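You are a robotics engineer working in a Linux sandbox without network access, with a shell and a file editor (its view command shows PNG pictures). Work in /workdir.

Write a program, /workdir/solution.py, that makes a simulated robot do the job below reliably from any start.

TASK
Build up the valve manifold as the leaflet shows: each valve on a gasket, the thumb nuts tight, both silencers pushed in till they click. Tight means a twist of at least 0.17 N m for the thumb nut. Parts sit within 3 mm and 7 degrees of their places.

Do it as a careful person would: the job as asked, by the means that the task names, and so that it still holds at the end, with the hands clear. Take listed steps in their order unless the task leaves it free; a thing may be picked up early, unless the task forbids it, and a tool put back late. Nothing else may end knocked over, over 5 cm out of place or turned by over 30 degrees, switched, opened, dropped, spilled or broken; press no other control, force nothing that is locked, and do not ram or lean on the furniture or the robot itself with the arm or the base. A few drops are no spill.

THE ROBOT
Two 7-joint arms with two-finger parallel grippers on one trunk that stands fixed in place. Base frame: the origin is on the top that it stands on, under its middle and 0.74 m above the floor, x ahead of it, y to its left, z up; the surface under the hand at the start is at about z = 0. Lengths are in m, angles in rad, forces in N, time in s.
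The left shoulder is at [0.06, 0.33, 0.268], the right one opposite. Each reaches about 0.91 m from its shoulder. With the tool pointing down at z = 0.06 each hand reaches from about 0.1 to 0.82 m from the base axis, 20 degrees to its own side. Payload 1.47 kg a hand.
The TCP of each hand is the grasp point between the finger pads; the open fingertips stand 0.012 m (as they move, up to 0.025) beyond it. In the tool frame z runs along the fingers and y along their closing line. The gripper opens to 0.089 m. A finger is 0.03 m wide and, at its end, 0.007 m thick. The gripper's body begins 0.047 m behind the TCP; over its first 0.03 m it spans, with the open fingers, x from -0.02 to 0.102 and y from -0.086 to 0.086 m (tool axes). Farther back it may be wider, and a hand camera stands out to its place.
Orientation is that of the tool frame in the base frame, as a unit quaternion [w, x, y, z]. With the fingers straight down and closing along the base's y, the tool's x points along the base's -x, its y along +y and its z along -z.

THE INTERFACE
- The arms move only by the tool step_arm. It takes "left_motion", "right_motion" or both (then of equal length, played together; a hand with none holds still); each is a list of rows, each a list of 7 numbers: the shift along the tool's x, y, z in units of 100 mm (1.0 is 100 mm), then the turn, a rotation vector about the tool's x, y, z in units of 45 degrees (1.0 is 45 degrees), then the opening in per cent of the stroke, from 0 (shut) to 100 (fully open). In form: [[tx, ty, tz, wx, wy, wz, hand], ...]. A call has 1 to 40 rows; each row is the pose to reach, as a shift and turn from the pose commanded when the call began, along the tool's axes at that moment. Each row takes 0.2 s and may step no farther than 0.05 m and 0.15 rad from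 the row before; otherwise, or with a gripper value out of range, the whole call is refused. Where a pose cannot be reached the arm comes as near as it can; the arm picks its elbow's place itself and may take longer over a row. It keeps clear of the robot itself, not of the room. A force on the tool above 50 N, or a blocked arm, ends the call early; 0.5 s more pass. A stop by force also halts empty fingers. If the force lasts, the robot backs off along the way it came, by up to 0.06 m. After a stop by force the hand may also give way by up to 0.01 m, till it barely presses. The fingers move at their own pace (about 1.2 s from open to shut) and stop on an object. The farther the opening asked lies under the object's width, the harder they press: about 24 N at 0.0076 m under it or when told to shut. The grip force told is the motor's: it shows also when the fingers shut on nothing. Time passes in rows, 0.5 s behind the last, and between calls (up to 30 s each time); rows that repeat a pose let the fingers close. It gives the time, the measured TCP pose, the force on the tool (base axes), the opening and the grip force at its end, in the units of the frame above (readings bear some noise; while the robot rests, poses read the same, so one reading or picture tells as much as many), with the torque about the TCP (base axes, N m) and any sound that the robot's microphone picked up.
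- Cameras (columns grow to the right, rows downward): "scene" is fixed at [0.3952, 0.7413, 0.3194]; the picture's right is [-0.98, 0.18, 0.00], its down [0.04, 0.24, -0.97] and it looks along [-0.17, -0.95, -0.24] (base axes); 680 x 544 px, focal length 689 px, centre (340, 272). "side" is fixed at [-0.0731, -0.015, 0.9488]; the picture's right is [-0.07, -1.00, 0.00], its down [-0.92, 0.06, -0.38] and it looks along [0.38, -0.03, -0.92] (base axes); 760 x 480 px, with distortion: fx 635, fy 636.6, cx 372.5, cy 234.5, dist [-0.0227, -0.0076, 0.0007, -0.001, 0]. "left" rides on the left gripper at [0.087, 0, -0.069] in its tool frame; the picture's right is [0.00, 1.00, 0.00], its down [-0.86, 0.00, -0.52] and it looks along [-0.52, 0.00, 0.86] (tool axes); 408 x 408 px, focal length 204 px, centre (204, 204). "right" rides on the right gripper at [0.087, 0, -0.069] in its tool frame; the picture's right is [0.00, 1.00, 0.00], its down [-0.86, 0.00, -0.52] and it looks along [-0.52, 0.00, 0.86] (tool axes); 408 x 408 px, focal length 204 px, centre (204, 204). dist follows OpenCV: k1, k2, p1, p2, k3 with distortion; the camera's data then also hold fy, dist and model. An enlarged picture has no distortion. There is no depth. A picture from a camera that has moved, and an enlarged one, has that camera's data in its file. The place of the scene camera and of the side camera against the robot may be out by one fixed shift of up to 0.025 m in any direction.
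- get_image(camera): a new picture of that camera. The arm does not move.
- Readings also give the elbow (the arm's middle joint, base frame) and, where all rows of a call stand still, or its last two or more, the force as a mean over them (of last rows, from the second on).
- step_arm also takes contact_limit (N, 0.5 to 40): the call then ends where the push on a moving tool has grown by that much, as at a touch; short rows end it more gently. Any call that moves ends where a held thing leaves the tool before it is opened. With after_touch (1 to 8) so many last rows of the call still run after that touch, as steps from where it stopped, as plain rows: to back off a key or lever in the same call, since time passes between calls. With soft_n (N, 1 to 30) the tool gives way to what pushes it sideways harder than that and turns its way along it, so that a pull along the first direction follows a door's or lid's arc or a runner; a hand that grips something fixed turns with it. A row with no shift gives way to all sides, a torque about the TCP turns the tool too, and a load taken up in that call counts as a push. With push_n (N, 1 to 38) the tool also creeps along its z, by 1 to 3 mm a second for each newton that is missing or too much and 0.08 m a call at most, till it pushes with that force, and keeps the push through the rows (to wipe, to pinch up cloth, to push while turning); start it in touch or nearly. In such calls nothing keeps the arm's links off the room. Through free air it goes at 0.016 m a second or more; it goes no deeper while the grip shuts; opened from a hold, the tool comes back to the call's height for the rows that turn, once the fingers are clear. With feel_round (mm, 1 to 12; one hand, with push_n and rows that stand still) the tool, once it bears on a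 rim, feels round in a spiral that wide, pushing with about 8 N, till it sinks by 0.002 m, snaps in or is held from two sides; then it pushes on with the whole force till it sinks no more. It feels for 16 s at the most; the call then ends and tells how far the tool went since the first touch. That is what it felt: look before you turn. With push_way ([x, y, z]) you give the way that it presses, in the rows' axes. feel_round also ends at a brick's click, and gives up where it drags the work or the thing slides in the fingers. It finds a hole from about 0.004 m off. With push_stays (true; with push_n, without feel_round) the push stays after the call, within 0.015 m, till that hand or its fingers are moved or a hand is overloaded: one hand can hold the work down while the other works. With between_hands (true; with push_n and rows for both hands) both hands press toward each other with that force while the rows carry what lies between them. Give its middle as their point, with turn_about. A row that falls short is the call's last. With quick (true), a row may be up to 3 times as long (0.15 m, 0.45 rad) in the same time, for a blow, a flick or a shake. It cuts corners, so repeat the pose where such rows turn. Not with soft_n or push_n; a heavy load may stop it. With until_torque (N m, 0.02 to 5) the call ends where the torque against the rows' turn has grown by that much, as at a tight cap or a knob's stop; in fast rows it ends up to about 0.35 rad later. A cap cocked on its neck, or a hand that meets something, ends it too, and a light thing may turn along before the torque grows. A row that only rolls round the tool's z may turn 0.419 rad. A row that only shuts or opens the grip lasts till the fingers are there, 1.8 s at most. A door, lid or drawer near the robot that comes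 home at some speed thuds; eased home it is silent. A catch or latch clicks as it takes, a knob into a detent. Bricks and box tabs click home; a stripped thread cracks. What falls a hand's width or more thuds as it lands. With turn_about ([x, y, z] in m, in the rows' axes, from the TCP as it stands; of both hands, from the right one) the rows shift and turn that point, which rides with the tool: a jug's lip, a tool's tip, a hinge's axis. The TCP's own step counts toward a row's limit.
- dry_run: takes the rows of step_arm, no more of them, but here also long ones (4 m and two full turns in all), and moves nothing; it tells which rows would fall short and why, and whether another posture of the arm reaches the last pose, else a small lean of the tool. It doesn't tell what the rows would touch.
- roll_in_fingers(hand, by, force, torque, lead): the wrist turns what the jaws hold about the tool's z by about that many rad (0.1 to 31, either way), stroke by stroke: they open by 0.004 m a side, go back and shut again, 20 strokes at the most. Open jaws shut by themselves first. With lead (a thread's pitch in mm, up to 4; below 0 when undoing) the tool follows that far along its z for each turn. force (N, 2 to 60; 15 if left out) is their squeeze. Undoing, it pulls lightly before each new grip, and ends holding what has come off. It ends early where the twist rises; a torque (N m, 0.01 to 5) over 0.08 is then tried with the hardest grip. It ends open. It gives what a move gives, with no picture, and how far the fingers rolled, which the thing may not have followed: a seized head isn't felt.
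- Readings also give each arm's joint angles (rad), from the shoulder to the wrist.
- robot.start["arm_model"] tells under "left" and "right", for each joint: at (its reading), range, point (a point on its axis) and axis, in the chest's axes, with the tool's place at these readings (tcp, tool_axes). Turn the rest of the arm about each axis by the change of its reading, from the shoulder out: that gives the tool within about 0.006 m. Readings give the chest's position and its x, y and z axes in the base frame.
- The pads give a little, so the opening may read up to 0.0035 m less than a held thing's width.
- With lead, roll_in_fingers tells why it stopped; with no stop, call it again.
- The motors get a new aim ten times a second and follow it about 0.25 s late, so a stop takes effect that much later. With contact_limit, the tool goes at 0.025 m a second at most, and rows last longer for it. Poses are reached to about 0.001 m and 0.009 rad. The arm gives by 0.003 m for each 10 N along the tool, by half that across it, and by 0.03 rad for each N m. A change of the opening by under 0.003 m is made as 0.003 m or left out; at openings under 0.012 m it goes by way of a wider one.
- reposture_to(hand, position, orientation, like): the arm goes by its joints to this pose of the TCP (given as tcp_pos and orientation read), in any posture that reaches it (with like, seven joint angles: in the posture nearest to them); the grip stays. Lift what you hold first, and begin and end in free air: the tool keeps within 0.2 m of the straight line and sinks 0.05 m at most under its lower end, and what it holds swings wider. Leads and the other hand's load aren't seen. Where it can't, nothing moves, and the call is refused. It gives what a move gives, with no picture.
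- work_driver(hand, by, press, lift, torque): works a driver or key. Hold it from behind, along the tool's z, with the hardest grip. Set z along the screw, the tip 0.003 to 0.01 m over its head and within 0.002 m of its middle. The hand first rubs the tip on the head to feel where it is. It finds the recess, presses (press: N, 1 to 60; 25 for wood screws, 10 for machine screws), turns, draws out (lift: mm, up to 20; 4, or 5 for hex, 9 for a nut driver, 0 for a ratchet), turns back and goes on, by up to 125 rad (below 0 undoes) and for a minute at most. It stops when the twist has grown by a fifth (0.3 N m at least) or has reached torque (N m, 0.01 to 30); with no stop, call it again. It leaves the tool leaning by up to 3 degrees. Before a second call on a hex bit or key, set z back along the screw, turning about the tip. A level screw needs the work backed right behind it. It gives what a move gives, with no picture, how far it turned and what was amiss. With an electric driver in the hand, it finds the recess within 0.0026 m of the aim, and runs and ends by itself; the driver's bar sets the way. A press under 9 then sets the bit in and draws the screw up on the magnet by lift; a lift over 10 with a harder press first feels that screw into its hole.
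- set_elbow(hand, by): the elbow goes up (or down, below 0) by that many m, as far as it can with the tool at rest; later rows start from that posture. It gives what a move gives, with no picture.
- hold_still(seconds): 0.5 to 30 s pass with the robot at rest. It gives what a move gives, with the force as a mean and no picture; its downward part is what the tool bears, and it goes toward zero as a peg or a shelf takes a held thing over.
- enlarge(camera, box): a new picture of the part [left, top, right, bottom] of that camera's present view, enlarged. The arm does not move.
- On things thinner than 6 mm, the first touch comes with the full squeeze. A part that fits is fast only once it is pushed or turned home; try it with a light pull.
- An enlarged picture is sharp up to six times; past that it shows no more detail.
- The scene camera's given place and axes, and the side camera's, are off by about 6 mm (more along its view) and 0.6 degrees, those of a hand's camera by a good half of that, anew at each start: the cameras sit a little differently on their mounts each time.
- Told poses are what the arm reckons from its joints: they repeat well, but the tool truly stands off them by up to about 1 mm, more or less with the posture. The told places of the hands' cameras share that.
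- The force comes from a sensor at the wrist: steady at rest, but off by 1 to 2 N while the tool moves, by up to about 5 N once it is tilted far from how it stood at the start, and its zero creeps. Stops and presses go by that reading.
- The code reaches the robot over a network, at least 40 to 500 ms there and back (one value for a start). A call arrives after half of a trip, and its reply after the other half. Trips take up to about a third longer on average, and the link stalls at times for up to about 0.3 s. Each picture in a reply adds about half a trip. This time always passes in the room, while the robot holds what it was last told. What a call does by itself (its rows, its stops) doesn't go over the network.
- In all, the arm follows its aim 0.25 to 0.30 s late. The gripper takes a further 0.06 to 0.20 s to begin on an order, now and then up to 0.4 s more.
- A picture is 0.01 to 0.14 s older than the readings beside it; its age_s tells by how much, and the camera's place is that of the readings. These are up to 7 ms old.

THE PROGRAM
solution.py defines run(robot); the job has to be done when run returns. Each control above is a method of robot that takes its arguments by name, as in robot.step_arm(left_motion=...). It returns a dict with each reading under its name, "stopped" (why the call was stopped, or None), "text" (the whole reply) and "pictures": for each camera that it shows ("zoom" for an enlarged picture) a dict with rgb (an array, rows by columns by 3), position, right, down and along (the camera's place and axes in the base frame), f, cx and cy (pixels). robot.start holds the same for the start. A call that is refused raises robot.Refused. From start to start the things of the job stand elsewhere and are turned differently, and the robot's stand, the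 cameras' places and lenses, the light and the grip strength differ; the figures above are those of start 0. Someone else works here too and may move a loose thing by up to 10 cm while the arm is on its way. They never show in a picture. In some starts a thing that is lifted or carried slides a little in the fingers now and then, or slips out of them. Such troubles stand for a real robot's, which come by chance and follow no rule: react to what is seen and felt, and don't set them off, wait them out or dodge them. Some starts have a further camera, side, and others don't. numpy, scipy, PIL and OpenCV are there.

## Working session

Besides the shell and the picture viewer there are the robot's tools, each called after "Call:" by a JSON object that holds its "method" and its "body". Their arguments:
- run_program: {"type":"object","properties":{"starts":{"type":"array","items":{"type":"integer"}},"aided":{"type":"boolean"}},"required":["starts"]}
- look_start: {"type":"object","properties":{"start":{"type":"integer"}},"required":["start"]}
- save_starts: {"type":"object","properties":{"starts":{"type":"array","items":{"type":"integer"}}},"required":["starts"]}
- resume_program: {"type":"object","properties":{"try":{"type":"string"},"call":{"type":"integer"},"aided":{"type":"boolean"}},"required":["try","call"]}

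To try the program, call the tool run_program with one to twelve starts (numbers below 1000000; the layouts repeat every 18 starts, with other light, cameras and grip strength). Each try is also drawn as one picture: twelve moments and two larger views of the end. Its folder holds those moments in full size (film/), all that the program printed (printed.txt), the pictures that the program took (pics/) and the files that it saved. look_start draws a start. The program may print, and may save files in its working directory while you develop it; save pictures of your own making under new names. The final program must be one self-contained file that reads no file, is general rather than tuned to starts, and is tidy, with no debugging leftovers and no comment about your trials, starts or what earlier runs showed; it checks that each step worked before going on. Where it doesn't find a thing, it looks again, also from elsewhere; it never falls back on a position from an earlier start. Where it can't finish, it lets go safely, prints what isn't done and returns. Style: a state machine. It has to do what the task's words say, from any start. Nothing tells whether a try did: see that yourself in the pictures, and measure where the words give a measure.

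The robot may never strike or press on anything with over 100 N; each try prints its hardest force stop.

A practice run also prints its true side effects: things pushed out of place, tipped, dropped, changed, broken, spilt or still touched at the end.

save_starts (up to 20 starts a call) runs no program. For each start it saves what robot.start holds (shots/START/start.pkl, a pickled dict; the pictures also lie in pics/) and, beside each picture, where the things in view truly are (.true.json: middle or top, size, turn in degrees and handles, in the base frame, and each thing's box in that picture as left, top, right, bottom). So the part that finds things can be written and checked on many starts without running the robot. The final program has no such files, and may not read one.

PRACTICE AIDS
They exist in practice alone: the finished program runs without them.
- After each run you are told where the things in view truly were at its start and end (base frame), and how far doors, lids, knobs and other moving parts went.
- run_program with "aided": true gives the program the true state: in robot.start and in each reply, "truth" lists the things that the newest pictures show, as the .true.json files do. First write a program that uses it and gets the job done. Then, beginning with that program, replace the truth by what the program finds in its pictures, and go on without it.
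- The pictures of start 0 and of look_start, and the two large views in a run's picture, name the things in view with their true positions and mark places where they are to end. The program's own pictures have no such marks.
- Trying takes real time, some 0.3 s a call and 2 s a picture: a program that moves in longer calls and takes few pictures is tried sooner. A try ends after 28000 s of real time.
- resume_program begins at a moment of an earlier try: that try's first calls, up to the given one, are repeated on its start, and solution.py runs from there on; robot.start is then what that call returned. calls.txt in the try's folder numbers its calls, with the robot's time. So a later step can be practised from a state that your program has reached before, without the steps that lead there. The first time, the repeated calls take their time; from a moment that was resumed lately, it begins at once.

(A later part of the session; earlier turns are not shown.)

```bash
cd /workdir && cat harness.py stub.py summ.py ld.py ed.py viewfit.py; cat layouts.txt; cat t_sl.py t_mf.py; ls; ls runs | tail -20; nproc; free -g
```

```text
# development harness: logs, keeps views, saves the job at each state so that a try can be resumed
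import sys; sys.path.insert(0,'/workdir')
import dev
from dev import *
import json, traceback, copy
OUT=open('o.txt','a'); LOG=[]; EL=[]
def P(*a): print(*a,file=OUT,flush=True)
dev.P=P
def things(r):
    T=r.get('truth')
    return [] if T is None else T['things'] if isinstance(T,dict) else T
class Wrap:
    def __init__(s,robot,n=0): s.r=robot; s.start=robot.start; s.Refused=robot.Refused; s.n=n; s.t=0; s.truth=[]
    def __getstate__(s): return {}
    def __getattr__(s,name):
        if name.startswith('__'): raise AttributeError(name)
        f=getattr(s.r,name)
        def call(**k):
            try: r=f(**k)
            except s.Refused as e: P('   REFUSED',name,e); raise
            s.n+=1; s.t=r.get('time_s',s.t)
            if r.get('pictures') : s.truth=things(r)
            opts={a:(np.round(b,2).tolist() if isinstance(b,list) else b) for a,b in k.items() if not a.endswith('motion')}
            if name=='dry_run':
                if 'fall short' in r['text']: P('     dry:',r['text'][20:150])
            elif name=='reposture_to':
                h=k['hand']; dq=np.abs(np.array(r[h+'_joint angles'])-k['like']).max()
                EL.append((s.n,h,r[h+'_tcp_pos'],r[h+'_elbow'],r[h+'_joint angles'],CUR.get('state')))
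                if dq>0.4 or r['stopped']: P(f'   #{s.n} REPOSTURE',np.array(k['like']),r[h+'_joint angles'],r[h+'_tcp_pos'],r['stopped'])
            elif name=='step_arm':
                h='left' if 'left_motion' in k else 'right'
                extra=[f'{a}={b}' for a,b in r.items() if not a.startswith(('left_','right_','chest')) and 'joints allow' not in a and not a.startswith('stopped in') and a not in('time_s','pictures','truth','text','stopped')]
                EL.append((s.n,h,r[h+'_tcp_pos'],r[h+'_elbow'],r[h+'_joint angles'],CUR.get('state')))
                if opts or r['stopped'] or extra:
                    P(f'   #{s.n} {s.t:.0f}s',opts,len(k[h+'_motion']),'|',r['stopped'] and r['stopped'].split(';')[0].replace('stopped in ','').replace('the force on the tool changed by as much as was asked','TOUCH').replace('the torque grew by the amount asked','TORQUE').replace(f' ({h} hand)',''),'|',np.round(np.array(r[h+'_tcp_pos'])*1e3,1),'F',r[h+'_wrist_force'],'T',r[h+'_ft_torque'],'w',r[h+'_grip_width'],r[h+'_grasp_force'],'q7',r[h+'_joint angles'][6],*extra)
            return r
        return call
CUR={}
_fit=dev.best_fit
def fit_logged(views,kind,guesses,slack,**k):
    T,share=_fit(views,kind,guesses,slack,**k); model=kind.edges; guess=guesses[0]
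    caller=sys._getframe(1); names=[]
    while caller and len(names)<6: names.append(caller.f_code.co_name); caller=caller.f_back
    if 'survey' not in names:
        who=[n for n in names if n in('confirm','follow_load','check','pick','inspect','line_up')]
        P(f'   fit {who[:1]} v{len(LOG)-1} share {share:.2f} moved',vec(inv(guess)@T),'at',vec(T)[:3])
        LOG[-1].setdefault('fits',[]).append((model.__name__,T,share,guess))
    return T,share
dev.best_fit=fit_logged
_look=Hand.look
def look_logged(self,*a):
    v=_look(self,*a); LOG.append(dict(tag=CUR.get('state'),view=pack(v),hand=self.name,n=self.robot.n,truth=self.robot.truth))
    if len(a)==2 and a[1]<0.061:
        near=[(t['name'],t['centre'],t.get('yaw'),t.get('tilt')) for t in self.robot.truth if np.linalg.norm(np.array(t['centre'])-a[0])<0.03 and 'manifold' not in t['name'] and 'tray' not in t['name']]
        if near: P('   truth',*near)
    return v
Hand.look=look_logged
dev.print=lambda *a:(P('PRINT',*a),print(*a))
def slim(job):
    return job
def patch_states(w):
    for st in State:
        name=st.name.lower()
        if not hasattr(Job,name): continue
        def make(f,st):
            def g(self):
                CUR['state']=st.name
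                extra=self.steps[0].title if self.steps else ''
                P(f'{st.name} #{w.n} {w.t:.0f}s {extra}')
                if st.name in('NEXT_STEP','FIND','SCREW_DOWN','TIGHTEN','CARRY','PICK','CHECK','PLUG_IN','LOWER'): save(self,st,w.n)
                out=f(self)
                if st.name=='CALIBRATE':
                    for h in self.hands: P('  ',h.name,vec(h.correction),vec(h.manifold))
                if st.name=='FIND': P('   loose',[(p.kind.name[:3],vec(p.pose)[:3].round().tolist()) for p in self.room.loose])
                if st.name=='PICK':
                    g=self.grasp; P('   grasp',g.point*1e3,'depth',g.depth,'yaw',round(g.yaw/DEG),'tilt',round(g.tilt/DEG),'gap',g.gap,'width',self.hand.width,self.hand.reading('grasp_force'),'held',vec(self.hand.load.pose))
                if st.name=='CARRY': P('   yaw',round(tool_yaw(self.hand.aim)/DEG),self.hand.joints)
                return out
            return g
        setattr(Job,name,make(getattr(Job,name),st))
class Pk(pickle.Pickler):
    def persistent_id(s,o):
        if isinstance(o,Kind): return KINDS.index(o)
        if isinstance(o,View) and s.drop or isinstance(o,Wrap): return -1
class Un(pickle.Unpickler):
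    def persistent_load(s,i): return KINDS[i] if i>=0 else None
def save(job,st,n):
    os.makedirs('states',exist_ok=True)
    with open(f'states/{n}.pkl','wb') as f:
        p=Pk(f); p.drop=True; p.dump((job,st.name))
def main(robot,resume=None,tweak=None):
    t0=time.time()
    if resume:
        job,st=Un(open(f'/workdir/runs/{resume[0]}/states/{resume[1]}.pkl','rb')).load(); st=State[st]
        w=Wrap(robot,resume[1])
        for h in job.hands: h.robot=w
    else:
        w=Wrap(robot); job=Job(w); st=State.GET_READY
    if tweak: st=tweak(job,w) or st
    patch_states(w)
    try: job.run(st)
    except BaseException: P(traceback.format_exc()); raise
    finally:
        P('END',w.t,time.time()-t0); pickle.dump(LOG,open('log.pkl','wb')); pickle.dump(EL,open('elbow.pkl','wb'))
exec(open('/workdir/harness.py').read())
def run(robot): main(robot)
import sys,re,pickle,numpy as np,glob
for d in sys.argv[1:]:
    o=open(d+'/o.txt').read().splitlines()
    E=pickle.load(open(d+'/elbow.pkl','rb'))
    ey=min(e[3][1] for e in E[3:] if e[1]=='right')
    grips=[float(l.split('width')[1].split()[1]) for l in o if l.startswith('   grasp')]
    print('==',d,o[-1],'elbow',round(ey,2),'grip',np.median(grips) if grips else None,'picks',len(grips),'aside',sum(l.startswith('SET_ASIDE') for l in o),'press',sum(l.startswith('PRESS_HOME') for l in o))
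    for i,l in enumerate(o):
        if l.startswith(('PRINT','Traceback')) or 'REPOSTURE' in l or 'REFUSED' in l or 'dry:' in l or 'leant' in l: print('  ',i+1,l[:170])
import io,contextlib,os
os.makedirs('/tmp/h',exist_ok=True); _c=os.getcwd(); os.chdir('/tmp/h')
exec(open('/workdir/harness.py').read()); os.chdir(_c)
def load(run,n): return Un(open(f'/workdir/runs/{run}/states/{n}.pkl','rb')).load()[0]
def edit(path,*pairs):
    s=open(path).read()
    for a,b in pairs:
        assert s.count(a)==1,(s.count(a),a)
        s=s.replace(a,b)
    open(path,'w').write(s)
from dev import *
from PIL import Image
def tile(run,idx,size=500):
    L=pickle.load(open(f'runs/{run}/log.pkl','rb')); out=[]
    for i in idx:
        e=L[i]; v=unpack(e['view']); k=size/v.rgb.shape[1]; im=None
        fits=e.get('fits',[])
        im=cv2.resize(v.rgb.clip(0,255).astype(np.uint8),None,fx=k,fy=k,interpolation=cv2.INTER_CUBIC)
        if fits:
            name,T,share,guess=max(fits,key=lambda f:f[2])
            im=overlay(v,globals()[name],T,k,im)
        cv2.putText(im,f"{i} {e['tag']}",(4,16),0,0.5,(255,255,0),1)
        out.append(im[:size,:size])
    return out
if __name__=='__main__':
    ims=[]
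    for a in sys.argv[1:]:
        run,idx=a.split(':'); ims+=tile(run,[int(i) for i in idx.split(',')])
    n=min(3,len(ims)); ims+=[np.zeros_like(ims[0])]*(-len(ims)%n)
    Image.fromarray(np.vstack([np.hstack(ims[i:i+n]) for i in range(0,len(ims),n)])).save('v/fit.png')
--- 0
   grey valve tray [0.323, 0.222, 0.009] [0.185, 0.21, 0.017] -90.0 
   leaflet [0.538, -0.04, 0.133] [0.42, 0.193, 0.265] -90.0 
   silencer [0.331, -0.275, 0.033] [0.016, 0.016, 0.051] 91.0 
   silencer [0.332, -0.335, 0.033] [0.016, 0.016, 0.051] 91.0 
   solenoid valve [0.367, 0.168, 0.019] [0.026, 0.086, 0.028] -90.0 
   solenoid valve [0.367, 0.222, 0.019] [0.026, 0.086, 0.028] -90.0 
   solenoid valve [0.367, 0.276, 0.019] [0.026, 0.086, 0.028] -90.0 
   thumb nut [0.261, -0.252, 0.013] [0.024, 0.024, 0.016] 91.0 
   thumb nut [0.263, -0.36, 0.013] [0.024, 0.024, 0.016] 91.0 
   thumb nut [0.287, -0.29, 0.013] [0.024, 0.024, 0.016] -3.0 
   valve gasket [0.268, 0.168, 0.019] [0.026, 0.064, 0.003] -90.0 
   valve gasket [0.268, 0.222, 0.019] [0.026, 0.064, 0.003] -90.0 
   valve gasket [0.268, 0.276, 0.019] [0.026, 0.064, 0.003] -90.0 
   valve manifold [0.303, -0.04, 0.038] [0.264, 0.1, 0.075] -90.0 
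   yellow parts tray [0.297, -0.306, 0.011] [0.185, 0.15, 0.022] -89.0 
--- 1
   blue t-shirt [0.302, -0.669, 0.04] None None {'corners': [[0.226, -0.573, 0.006], [0.305, -0.783, 0.012], [0.391, -0.722, 0.009], [0.313, -0.55, 0.012]], 'top_z': 0.118, 'own_corners': [[0.346, -0.728, 0.006], [0.298, -0.692, 0.005], [0.309, -0.57, 0.005], [0.385, -0.708, 0.005]], 'lies_open': 0.17, 'neck': [0.295, -0.644, 0.061]}
   grey valve tray [0.322, 0.124, 0.009] [0.185, 0.21, 0.017] -90.0 
   leaflet [0.538, -0.14, 0.133] [0.42, 0.193, 0.265] -90.0 
   shirt basket [0.3, -0.665, 0.025] [0.27, 0.225, 0.05] -90.0 
   silencer [0.319, -0.351, 0.013] [0.016, 0.016, 0.051] -148.0 
   silencer [0.338, -0.428, 0.033] [0.016, 0.016, 0.051] 93.0 
   solenoid valve [0.365, 0.178, 0.019] [0.026, 0.086, 0.028] -90.0 
   solenoid valve [0.366, 0.07, 0.019] [0.026, 0.086, 0.028] -90.0 
   solenoid valve [0.366, 0.124, 0.019] [0.026, 0.086, 0.028] -90.0 
   thumb nut [0.264, -0.347, 0.013] [0.024, 0.024, 0.016] 93.0 
   thumb nut [0.269, -0.455, 0.013] [0.024, 0.024, 0.016] 93.0 
   thumb nut [0.276, -0.392, 0.013] [0.024, 0.024, 0.016] 51.0 
   valve gasket [0.266, 0.177, 0.019] [0.026, 0.064, 0.003] -90.0 
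   valve gasket [0.267, 0.069, 0.019] [0.026, 0.064, 0.003] -90.0 
   valve gasket [0.267, 0.123, 0.019] [0.026, 0.064, 0.003] -90.0 
   valve manifold [0.303, -0.14, 0.038] [0.264, 0.1, 0.075] -90.0 
--- 2
   grey valve tray [0.323, 0.322, 0.009] [0.185, 0.21, 0.017] -90.0 
   leaflet [0.538, 0.06, 0.133] [0.42, 0.193, 0.265] -90.0 
   orange t-shirt [0.301, 0.591, 0.04] None None {'corners': [[0.226, 0.687, 0.007], [0.305, 0.477, 0.012], [0.391, 0.538, 0.009], [0.313, 0.711, 0.012]], 'top_z': 0.118, 'own_corners': [[0.346, 0.532, 0.006], [0.298, 0.568, 0.005], [0.308, 0.69, 0.005], [0.385, 0.552, 0.005]], 'lies_open': 0.17, 'neck': [0.295, 0.616, 0.061]}
   silencer [0.327, -0.208, 0.013] [0.016, 0.016, 0.051] 15.0 
   silencer [0.354, -0.158, 0.013] [0.016, 0.016, 0.051] -96.0 
   solenoid valve [0.367, 0.268, 0.019] [0.026, 0.086, 0.028] -90.0 
   solenoid valve [0.367, 0.322, 0.019] [0.026, 0.086, 0.028] -90.0 
   solenoid valve [0.367, 0.376, 0.019] [0.026, 0.086, 0.028] -90.0 
   thumb nut [0.254, -0.195, 0.013] [0.024, 0.024, 0.016] 162.0 
   thumb nut [0.278, -0.146, 0.013] [0.024, 0.024, 0.016] 162.0 
   thumb nut [0.33, -0.257, 0.013] [0.024, 0.024, 0.016] -64.0 
   valve gasket [0.268, 0.268, 0.019] [0.026, 0.064, 0.003] -90.0 
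   valve gasket [0.268, 0.322, 0.019] [0.026, 0.064, 0.003] -90.0 
   valve gasket [0.268, 0.376, 0.019] [0.026, 0.064, 0.003] -90.0 
   valve manifold [0.303, 0.06, 0.038] [0.264, 0.1, 0.075] -90.0 
   yellow parts tray [0.303, -0.202, 0.011] [0.185, 0.15, 0.022] -90.0 
--- 3
   folded blue t-shirt [0.503, -0.483, 0.031] [0.215, 0.244, 0.021] -89.0 
   grey valve tray [0.26, 0.263, 0.009] [0.185, 0.21, 0.017] -85.0 
   leaflet [0.488, 0.01, 0.133] [0.42, 0.193, 0.265] -90.0 
   silencer [0.263, -0.242, 0.013] [0.016, 0.016, 0.051] 105.0 
   silencer [0.3, -0.262, 0.013] [0.016, 0.016, 0.051] 116.0 
   solenoid valve [0.3, 0.321, 0.019] [0.026, 0.086, 0.028] -85.0 
   solenoid valve [0.304, 0.267, 0.019] [0.026, 0.086, 0.028] -85.0 
   solenoid valve [0.309, 0.213, 0.019] [0.026, 0.086, 0.028] -85.0 
   thumb nut [0.219, -0.247, 0.013] [0.024, 0.024, 0.016] 89.0 
   thumb nut [0.231, -0.294, 0.013] [0.024, 0.024, 0.016] 116.0 
   thumb nut [0.247, -0.201, 0.013] [0.024, 0.024, 0.016] -31.0 
   valve gasket [0.201, 0.313, 0.019] [0.026, 0.064, 0.003] -85.0 
   valve gasket [0.206, 0.259, 0.019] [0.026, 0.064, 0.003] -85.0 
   valve gasket [0.21, 0.205, 0.019] [0.026, 0.064, 0.003] -85.0 
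   valve manifold [0.253, 0.01, 0.038] [0.264, 0.1, 0.075] -90.0 
   yellow parts tray [0.254, -0.248, 0.011] [0.185, 0.15, 0.022] -91.0 
--- 4
   blue t-shirt [0.302, -0.569, 0.04] None None {'corners': [[0.226, -0.473, 0.006], [0.306, -0.683, 0.012], [0.392, -0.622, 0.009], [0.313, -0.449, 0.012]], 'top_z': 0.118, 'own_corners': [[0.347, -0.628, 0.006], [0.298, -0.592, 0.005], [0.309, -0.47, 0.005], [0.385, -0.608, 0.005]], 'lies_open': 0.17, 'neck': [0.295, -0.544, 0.061]}
   grey valve tray [0.323, 0.222, 0.009] [0.185, 0.21, 0.017] -90.0 
   leaflet [0.543, -0.042, 0.133] [0.42, 0.193, 0.265] -91.0 
   silencer [0.338, -0.332, 0.033] [0.016, 0.016, 0.051] 90.0 
   silencer [0.338, -0.272, 0.033] [0.016, 0.016, 0.051] 90.0 
   solenoid valve [0.367, 0.168, 0.019] [0.026, 0.086, 0.028] -90.0 
   solenoid valve [0.367, 0.222, 0.019] [0.026, 0.086, 0.028] -90.0 
   solenoid valve [0.367, 0.276, 0.019] [0.026, 0.086, 0.028] -90.0 
   thumb nut [0.268, -0.356, 0.013] [0.024, 0.024, 0.016] 90.0 
   thumb nut [0.268, -0.302, 0.013] [0.024, 0.024, 0.016] 90.0 
   thumb nut [0.286, -0.248, 0.013] [0.024, 0.024, 0.016] -142.0 
   valve gasket [0.268, 0.168, 0.019] [0.026, 0.064, 0.003] -90.0 
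   valve gasket [0.268, 0.222, 0.019] [0.026, 0.064, 0.003] -90.0 
   valve gasket [0.268, 0.276, 0.019] [0.026, 0.064, 0.003] -90.0 
   valve manifold [0.303, -0.04, 0.038] [0.264, 0.1, 0.075] -90.0 
   yellow parts tray [0.303, -0.302, 0.011] [0.185, 0.15, 0.022] -90.0 
--- 5
   grey valve tray [0.312, 0.267, 0.009] [0.185, 0.21, 0.017] -91.0 
   leaflet [0.545, 0.027, 0.133] [0.42, 0.193, 0.265] -92.0 
   orange t-shirt [0.301, 0.541, 0.04] None None {'corners': [[0.226, 0.637, 0.007], [0.305, 0.427, 0.012], [0.391, 0.488, 0.009], [0.313, 0.661, 0.012]], 'top_z': 0.118, 'own_corners': [[0.346, 0.482, 0.006], [0.298, 0.518, 0.005], [0.308, 0.64, 0.005], [0.385, 0.502, 0.005]], 'lies_open': 0.17, 'neck': [0.295, 0.566, 0.061]}
   silencer [0.294, -0.284, 0.013] [0.016, 0.016, 0.051] 120.0 
   silencer [0.316, -0.195, 0.013] [0.016, 0.016, 0.051] 51.0 
   solenoid valve [0.355, 0.212, 0.019] [0.026, 0.086, 0.028] -91.0 
   solenoid valve [0.356, 0.266, 0.019] [0.026, 0.086, 0.028] -91.0 
   solenoid valve [0.357, 0.32, 0.019] [0.026, 0.086, 0.028] -91.0 
   thumb nut [0.255, -0.2, 0.013] [0.024, 0.024, 0.016] 93.0 
   thumb nut [0.258, -0.254, 0.013] [0.024, 0.024, 0.016] 93.0 
   thumb nut [0.335, -0.301, 0.013] [0.024, 0.024, 0.016] -5.0 
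   valve gasket [0.256, 0.214, 0.019] [0.026, 0.064, 0.003] -91.0 
< truncated lines 243-275 >
...6, 0.064, 0.003] -90.0 
   valve gasket [0.268, 0.222, 0.019] [0.026, 0.064, 0.003] -90.0 
   valve gasket [0.268, 0.276, 0.019] [0.026, 0.064, 0.003] -90.0 
   valve manifold [0.303, -0.04, 0.038] [0.264, 0.1, 0.075] -90.0 
   yellow parts tray [0.303, -0.302, 0.011] [0.185, 0.15, 0.022] -90.0 
--- 8
   folded blue t-shirt [0.503, -0.533, 0.031] [0.215, 0.244, 0.021] -89.0 
   folded blue t-shirt [0.511, -0.528, 0.01] [0.215, 0.244, 0.021] -91.0 
   grey valve tray [0.261, 0.219, 0.009] [0.185, 0.21, 0.017] -88.0 
   leaflet [0.489, -0.059, 0.133] [0.42, 0.193, 0.265] -90.0 
   silencer [0.272, -0.366, 0.013] [0.016, 0.016, 0.051] -122.0 
   silencer [0.29, -0.276, 0.033] [0.016, 0.016, 0.051] 95.0 
   solenoid valve [0.303, 0.274, 0.019] [0.026, 0.086, 0.028] -88.0 
   solenoid valve [0.305, 0.22, 0.019] [0.026, 0.086, 0.028] -88.0 
   solenoid valve [0.306, 0.166, 0.019] [0.026, 0.086, 0.028] -88.0 
   thumb nut [0.218, -0.259, 0.013] [0.024, 0.024, 0.016] 95.0 
   thumb nut [0.223, -0.313, 0.013] [0.024, 0.024, 0.016] 95.0 
   thumb nut [0.287, -0.313, 0.013] [0.024, 0.024, 0.016] -76.0 
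   valve gasket [0.204, 0.271, 0.019] [0.026, 0.064, 0.003] -88.0 
   valve gasket [0.206, 0.217, 0.019] [0.026, 0.064, 0.003] -88.0 
   valve gasket [0.208, 0.163, 0.019] [0.026, 0.064, 0.003] -88.0 
   valve manifold [0.253, -0.04, 0.038] [0.264, 0.1, 0.075] -90.0 
--- 9
   folded blue t-shirt [0.553, -0.533, 0.031] [0.215, 0.244, 0.021] -89.0 
   grey valve tray [0.323, 0.222, 0.009] [0.185, 0.21, 0.017] -90.0 
   leaflet [0.544, -0.083, 0.133] [0.42, 0.193, 0.265] -89.0 
   silencer [0.336, -0.313, 0.013] [0.016, 0.016, 0.051] 25.0 
   silencer [0.338, -0.272, 0.033] [0.016, 0.016, 0.051] 90.0 
   solenoid valve [0.367, 0.168, 0.019] [0.026, 0.086, 0.028] -90.0 
   solenoid valve [0.367, 0.222, 0.019] [0.026, 0.086, 0.028] -90.0 
   solenoid valve [0.367, 0.276, 0.019] [0.026, 0.086, 0.028] -90.0 
   thumb nut [0.268, -0.356, 0.013] [0.024, 0.024, 0.016] 90.0 
   thumb nut [0.268, -0.302, 0.013] [0.024, 0.024, 0.016] 90.0 
   thumb nut [0.292, -0.258, 0.013] [0.024, 0.024, 0.016] -151.0 
   valve gasket [0.268, 0.168, 0.019] [0.026, 0.064, 0.003] -90.0 
   valve gasket [0.268, 0.222, 0.019] [0.026, 0.064, 0.003] -90.0 
   valve gasket [0.268, 0.276, 0.019] [0.026, 0.064, 0.003] -90.0 
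   valve manifold [0.303, -0.04, 0.038] [0.264, 0.1, 0.075] -90.0 
   yellow parts tray [0.303, -0.302, 0.011] [0.185, 0.15, 0.022] -90.0 
--- 10
   grey valve tray [0.323, 0.322, 0.009] [0.185, 0.21, 0.017] -90.0 
   leaflet [0.538, 0.06, 0.133] [0.42, 0.193, 0.265] -90.0 
   silencer [0.343, -0.146, 0.013] [0.016, 0.016, 0.051] -56.0 
   silencer [0.349, -0.253, 0.013] [0.016, 0.016, 0.051] 41.0 
   solenoid valve [0.367, 0.268, 0.019] [0.026, 0.086, 0.028] -90.0 
   solenoid valve [0.367, 0.322, 0.019] [0.026, 0.086, 0.028] -90.0 
   solenoid valve [0.367, 0.376, 0.019] [0.026, 0.086, 0.028] -90.0 
   thumb nut [0.268, -0.256, 0.013] [0.024, 0.024, 0.016] 90.0 
   thumb nut [0.268, -0.202, 0.013] [0.024, 0.024, 0.016] 90.0 
   thumb nut [0.282, -0.157, 0.013] [0.024, 0.024, 0.016] -172.0 
   valve gasket [0.268, 0.268, 0.019] [0.026, 0.064, 0.003] -90.0 
   valve gasket [0.268, 0.322, 0.019] [0.026, 0.064, 0.003] -90.0 
   valve gasket [0.268, 0.376, 0.019] [0.026, 0.064, 0.003] -90.0 
   valve manifold [0.303, 0.06, 0.038] [0.264, 0.1, 0.075] -90.0 
   yellow parts tray [0.303, -0.202, 0.011] [0.185, 0.15, 0.022] -90.0 
--- 11
   blue t-shirt [0.302, -0.669, 0.04] None None {'corners': [[0.226, -0.573, 0.006], [0.306, -0.783, 0.012], [0.392, -0.722, 0.009], [0.313, -0.549, 0.012]], 'top_z': 0.118, 'own_corners': [[0.347, -0.728, 0.006], [0.299, -0.692, 0.005], [0.309, -0.57, 0.005], [0.385, -0.708, 0.005]], 'lies_open': 0.17, 'neck': [0.295, -0.644, 0.061]}
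   grey valve tray [0.323, 0.122, 0.009] [0.185, 0.21, 0.017] -90.0 
   leaflet [0.538, -0.14, 0.133] [0.42, 0.193, 0.265] -90.0 
   shirt basket [0.3, -0.665, 0.025] [0.27, 0.225, 0.05] -90.0 
   silencer [0.303, -0.355, 0.013] [0.016, 0.016, 0.051] -167.0 
   silencer [0.344, -0.411, 0.013] [0.016, 0.016, 0.051] -50.0 
   solenoid valve [0.36, 0.112, 0.019] [0.026, 0.086, 0.028] 88.0 
   solenoid valve [0.367, 0.068, 0.019] [0.026, 0.086, 0.028] -90.0 
   solenoid valve [0.367, 0.176, 0.019] [0.026, 0.086, 0.028] -90.0 
   thumb nut [0.268, -0.456, 0.013] [0.024, 0.024, 0.016] 90.0 
   thumb nut [0.268, -0.402, 0.013] [0.024, 0.024, 0.016] 90.0 
   thumb nut [0.268, -0.348, 0.013] [0.024, 0.024, 0.016] 90.0 
   valve gasket [0.268, 0.068, 0.019] [0.026, 0.064, 0.003] -90.0 
   valve gasket [0.268, 0.122, 0.019] [0.026, 0.064, 0.003] -90.0 
   valve gasket [0.268, 0.176, 0.019] [0.026, 0.064, 0.003] -90.0 
   valve manifold [0.303, -0.14, 0.038] [0.264, 0.1, 0.075] -90.0 
--- 12
   blue t-shirt [0.302, -0.669, 0.04] None None {'corners': [[0.226, -0.573, 0.006], [0.305, -0.783, 0.012], [0.391, -0.722, 0.009], [0.313, -0.55, 0.012]], 'top_z': 0.118, 'own_corners': [[0.346, -0.728, 0.006], [0.298, -0.692, 0.005], [0.309, -0.57, 0.005], [0.385, -0.708, 0.005]], 'lies_open': 0.17, 'neck': [0.295, -0.644, 0.061]}
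   grey valve tray [0.323, 0.122, 0.009] [0.185, 0.21, 0.017] -90.0 
   leaflet [0.54, -0.116, 0.133] [0.42, 0.193, 0.265] -90.0 
   shirt basket [0.3, -0.665, 0.025] [0.27, 0.225, 0.05] -90.0 
   silencer [0.341, -0.456, 0.013] [0.016, 0.016, 0.051] 133.0 
   silencer [0.35, -0.346, 0.014] [0.016, 0.016, 0.051] 177.0 
   solenoid valve [0.367, 0.068, 0.019] [0.026, 0.086, 0.028] -90.0 
   solenoid valve [0.367, 0.122, 0.019] [0.026, 0.086, 0.028] -90.0 
   solenoid valve [0.367, 0.176, 0.019] [0.026, 0.086, 0.028] -90.0 
   thumb nut [0.268, -0.456, 0.013] [0.024, 0.024, 0.016] 90.0 
   thumb nut [0.309, -0.359, 0.013] [0.024, 0.024, 0.016] -130.0 
   thumb nut [0.311, -0.414, 0.013] [0.024, 0.024, 0.016] 130.0 
   valve gasket [0.268, 0.068, 0.019] [0.026, 0.064, 0.003] -90.0 
   valve gasket [0.268, 0.122, 0.019] [0.026, 0.064, 0.003] -90.0 
   valve gasket [0.268, 0.176, 0.019] [0.026, 0.064, 0.003] -90.0 
   valve manifold [0.303, -0.14, 0.038] [0.264, 0.1, 0.075] -90.0 
--- 13
   grey valve tray [0.313, 0.273, 0.009] [0.185, 0.21, 0.017] -87.0 
   leaflet [0.547, 0.037, 0.133] [0.42, 0.193, 0.265] -87.0 
   silencer [0.324, -0.204, 0.013] [0.016, 0.016, 0.051] -17.0 
   silencer [0.338, -0.282, 0.033] [0.016, 0.016, 0.051] 90.0 
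   solenoid valve [0.354, 0.33, 0.019] [0.026, 0.086, 0.028] -87.0 
   solenoid valve [0.357, 0.276, 0.019] [0.026, 0.086, 0.028] -87.0 
   solenoid valve [0.36, 0.222, 0.019] [0.026, 0.086, 0.028] -87.0 
   thumb nut [0.268, -0.306, 0.013] [0.024, 0.024, 0.016] 90.0 
   thumb nut [0.268, -0.252, 0.013] [0.024, 0.024, 0.016] 90.0 
   thumb nut [0.268, -0.198, 0.013] [0.024, 0.024, 0.016] 90.0 
   valve gasket [0.255, 0.324, 0.019] [0.026, 0.064, 0.003] -87.0 
   valve gasket [0.258, 0.27, 0.019] [0.026, 0.064, 0.003] -87.0 
   valve gasket [0.261, 0.217, 0.019] [0.026, 0.064, 0.003] -87.0 
   valve manifold [0.303, 0.01, 0.038] [0.264, 0.1, 0.075] -90.0 
   yellow parts tray [0.303, -0.252, 0.011] [0.185, 0.15, 0.022] -90.0 
--- 14
   folded blue t-shirt [0.553, -0.583, 0.031] [0.215, 0.244, 0.021] -89.0 
   folded blue t-shirt [0.562, -0.578, 0.01] [0.215, 0.244, 0.021] -91.0 
   grey valve tray [0.311, 0.17, 0.009] [0.185, 0.21, 0.017] -90.0 
   leaflet [0.545, -0.088, 0.133] [0.42, 0.193, 0.265] -93.0 
   silencer [0.322, -0.306, 0.013] [0.016, 0.016, 0.051] -78.0 
   silencer [0.332, -0.404, 0.013] [0.016, 0.016, 0.051] -118.0 
   solenoid valve [0.354, 0.115, 0.019] [0.026, 0.086, 0.028] -90.0 
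   solenoid valve [0.355, 0.169, 0.019] [0.026, 0.086, 0.028] -90.0 
   solenoid valve [0.355, 0.223, 0.019] [0.026, 0.086, 0.028] -90.0 
   thumb nut [0.274, -0.303, 0.013] [0.024, 0.024, 0.016] 99.0 
   thumb nut [0.282, -0.357, 0.013] [0.024, 0.024, 0.016] 99.0 
   thumb nut [0.29, -0.41, 0.013] [0.024, 0.024, 0.016] 99.0 
   valve gasket [0.255, 0.116, 0.019] [0.026, 0.064, 0.003] -90.0 
   valve gasket [0.256, 0.17, 0.019] [0.026, 0.064, 0.003] -90.0 
   valve gasket [0.256, 0.224, 0.019] [0.026, 0.064, 0.003] -90.0 
   valve manifold [0.303, -0.09, 0.038] [0.264, 0.1, 0.075] -90.0 
--- 15
   blue t-shirt [0.302, -0.569, 0.04] None None {'corners': [[0.226, -0.473, 0.006], [0.306, -0.683, 0.012], [0.392, -0.622, 0.009], [0.313, -0.449, 0.012]], 'top_z': 0.118, 'own_corners': [[0.347, -0.628, 0.006], [0.298, -0.592, 0.005], [0.309, -0.47, 0.005], [0.385, -0.608, 0.005]], 'lies_open': 0.17, 'neck': [0.295, -0.544, 0.061]}
   folded blue t-shirt [0.553, -0.533, 0.031] [0.215, 0.244, 0.021] -89.0 
   leaflet [0.537, -0.034, 0.133] [0.42, 0.193, 0.265] -89.0 
   silencer [0.316, -0.273, 0.013] [0.016, 0.016, 0.051] 142.0 
   silencer [0.333, -0.351, 0.013] [0.016, 0.016, 0.051] 110.0 
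   solenoid valve [0.357, 0.163, 0.019] [0.026, 0.086, 0.028] -90.0 
   solenoid valve [0.357, 0.217, 0.019] [0.026, 0.086, 0.028] -90.0 
   solenoid valve [0.357, 0.271, 0.019] [0.026, 0.086, 0.028] -90.0 
   thumb nut [0.258, -0.36, 0.013] [0.024, 0.024, 0.016] 35.0 
   thumb nut [0.268, -0.302, 0.013] [0.024, 0.024, 0.016] 90.0 
   thumb nut [0.268, -0.248, 0.013] [0.024, 0.024, 0.016] 90.0 
   valve gasket [0.258, 0.162, 0.019] [0.026, 0.064, 0.003] -90.0 
   valve gasket [0.258, 0.216, 0.019] [0.026, 0.064, 0.003] -90.0 
   valve gasket [0.258, 0.27, 0.019] [0.026, 0.064, 0.003] -90.0 
   valve manifold [0.303, -0.04, 0.038] [0.264, 0.1, 0.075] -90.0 
   yellow parts tray [0.303, -0.302, 0.011] [0.185, 0.15, 0.022] -90.0 
--- 16
   folded blue t-shirt [0.553, -0.483, 0.031] [0.215, 0.244, 0.021] -89.0 
   grey valve tray [0.323, 0.272, 0.009] [0.185, 0.21, 0.017] -90.0 
   leaflet [0.538, 0.01, 0.133] [0.42, 0.193, 0.265] -90.0 
   silencer [0.32, -0.215, 0.013] [0.016, 0.016, 0.051] 97.0 
   silencer [0.33, -0.256, 0.013] [0.016, 0.016, 0.051] -59.0 
   solenoid valve [0.367, 0.218, 0.019] [0.026, 0.086, 0.028] -90.0 
   solenoid valve [0.367, 0.272, 0.019] [0.026, 0.086, 0.028] -90.0 
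   solenoid valve [0.367, 0.326, 0.019] [0.026, 0.086, 0.028] -90.0 
   thumb nut [0.255, -0.265, 0.013] [0.024, 0.024, 0.016] 88.0 
   thumb nut [0.257, -0.211, 0.013] [0.024, 0.024, 0.016] 88.0 
   thumb nut [0.304, -0.303, 0.013] [0.024, 0.024, 0.016] -30.0 
   valve gasket [0.268, 0.218, 0.019] [0.026, 0.064, 0.003] -90.0 
   valve gasket [0.268, 0.272, 0.019] [0.026, 0.064, 0.003] -90.0 
   valve gasket [0.268, 0.326, 0.019] [0.026, 0.064, 0.003] -90.0 
   valve manifold [0.303, 0.01, 0.038] [0.264, 0.1, 0.075] -90.0 
   yellow parts tray [0.29, -0.267, 0.011] [0.185, 0.15, 0.022] -92.0 
--- 17
   blue t-shirt [0.302, -0.669, 0.04] None None {'corners': [[0.226, -0.573, 0.006], [0.305, -0.783, 0.012], [0.391, -0.722, 0.009], [0.313, -0.55, 0.012]], 'top_z': 0.118, 'own_corners': [[0.346, -0.728, 0.006], [0.298, -0.692, 0.005], [0.309, -0.57, 0.005], [0.385, -0.708, 0.005]], 'lies_open': 0.17, 'neck': [0.295, -0.644, 0.061]}
   grey valve tray [0.317, 0.121, 0.009] [0.185, 0.21, 0.017] -92.0 
   leaflet [0.538, -0.14, 0.133] [0.42, 0.193, 0.265] -90.0 
   shirt basket [0.3, -0.665, 0.025] [0.27, 0.225, 0.05] -90.0 
   silencer [0.293, -0.346, 0.013] [0.016, 0.016, 0.051] 138.0 
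   silencer [0.304, -0.44, 0.013] [0.016, 0.016, 0.051] 63.0 
   solenoid valve [0.36, 0.065, 0.019] [0.026, 0.086, 0.028] -92.0 
   solenoid valve [0.361, 0.119, 0.019] [0.026, 0.086, 0.028] -92.0 
   solenoid valve [0.363, 0.173, 0.019] [0.026, 0.086, 0.028] -92.0 
   thumb nut [0.255, -0.457, 0.013] [0.024, 0.024, 0.016] 89.0 
   thumb nut [0.256, -0.403, 0.013] [0.024, 0.024, 0.016] 89.0 
   thumb nut [0.257, -0.349, 0.013] [0.024, 0.024, 0.016] 89.0 
   valve gasket [0.261, 0.068, 0.019] [0.026, 0.064, 0.003] -92.0 
   valve gasket [0.262, 0.122, 0.019] [0.026, 0.064, 0.003] -92.0 
   valve gasket [0.264, 0.176, 0.019] [0.026, 0.064, 0.003] -92.0 
   valve manifold [0.303, -0.14, 0.038] [0.264, 0.1, 0.075] -90.0 
exec(open('ld.py').read())
import glob
run=sys.argv[1]
n=max(int(os.path.basename(f)[:-4]) for f in glob.glob(f'runs/{run}/states/*.pkl'))
job=load(run,n); h=job.right; h.load=None; room=job.room; room.loose=[]; room.built=[p for p in room.built if p.kind is not STANDING_SILENCER]; obs=room.obstacles(); h.out_of_reach=[]
h.opening=0.024
for sl in (45,35):
  dev.SLANT=sl*DEG
  print('slant',sl)
  for x,y in((-30,-50),(-30,0),(-30,50),(10,-50),(10,0),(10,50),(45,-60),(45,0),(45,60)):
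    row=[]
    for yaw in range(-180,180,15):
        part=Part(LYING_SILENCER,room.tray@flat(x*MM,y*MM,0.013,yaw*DEG)@LYING_SILENCER.rest@shift(z=-0.026))
        g=slanted_grasp(part); c=crowding(g.tool,g.opening,obs)+h.strain(g.tool)
        if c<12: row.append(f'{yaw}:{c:.0f}')
    print(' ',x,y,*row)
  held=inv(squared(Part(LYING_SILENCER,inv(g.tool)@part.pose)).pose)
  for y in EXHAUSTS:
    row=[]
    for yaw in ALL_YAWS:
        T=h.manifold@shift(0,y*MM,-STEM_LENGTH)@turn(z=yaw)@held
        c=crowding(T,0.024,obs)+h.strain(T)
        if c<12: row.append(f'{tool_yaw(T)/DEG:.0f}:{c:.0f}')
    print('  insert',y,'lowest',round(h.lowest(T),3),*row)
exec(open('ld.py').read())
from PIL import Image
run='025_start28'
L=pickle.load(open(f'runs/{run}/log.pkl','rb'))
n=max(int(os.path.basename(f)[:-4]) for f in glob.glob(f'runs/{run}/states/*.pkl')); job=load(run,n); h=job.right
ims=[]
idx=[0]+[i for i,e in enumerate(L) if e['tag']=='FIND' and e['hand']=='right' and abs(e['view']['tool'][1,3]-0.06)<0.15 and e['view']['tool'][2,3]>0.15][-1:]
print(idx)
for i in idx:
    v=unpack(L[i]['view']); v.camera=v.told@h.correction
    k=5; xs=np.arange(70,-75,-1/k); ys=np.arange(145,-145,-1/k)
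    G=np.stack(np.meshgrid(xs,ys,indexing='ij'),-1); P3=np.concatenate([G,np.zeros_like(G[...,:1])],-1)*MM
    im=v.at(v.project(place(h.manifold,P3))).clip(0,255).astype(np.uint8).copy()
    for x in range(-60,70,20): cv2.putText(im,str(x),(0,(70-x)*k),0,0.4,(255,0,0)); cv2.line(im,(25,(70-x)*k),(50,(70-x)*k),(255,0,0))
    for y in range(-140,150,20): cv2.putText(im,str(y),((145-y)*k,30),0,0.4,(255,0,0)); cv2.line(im,((145-y)*k,0),((145-y)*k,18),(255,0,0))
    ims.append(im)
Image.fromarray(np.vstack(ims)).save('v/mf.png')
__pycache__
armk.py
ba.py
cal0.pkl
collect.py
corr.pkl
dev.py
ds.py
ed.py
elb.py
exp1.py
geo.py
harness.py
kin.py
layouts.txt
ld.py
mont.py
pics
runs
shots
show.py
solution.py
src
src_v1
start0
stub.py
summ.py
t1.py
t_bias.py
t_fl.py
t_mf.py
t_moved.py
t_nut.py
t_port.py
t_rep.py
t_sl.py
t_spot.py
t_survey.py
t_survey2.py
v
viewfit.py
018_start20
018_start21
019_start0
019_start20
019_start21
020_start19
021_start0
021_start20
021_start21
021_start27
022_start19
023_start19
023_start29
024_start19
025_start20
025_start21
025_start26
025_start27
025_start28
025_start29
2
               total        used        free      shared  buff/cache   available
Mem:               3           0           3           0           0           3
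Swap:              0           0           0
```

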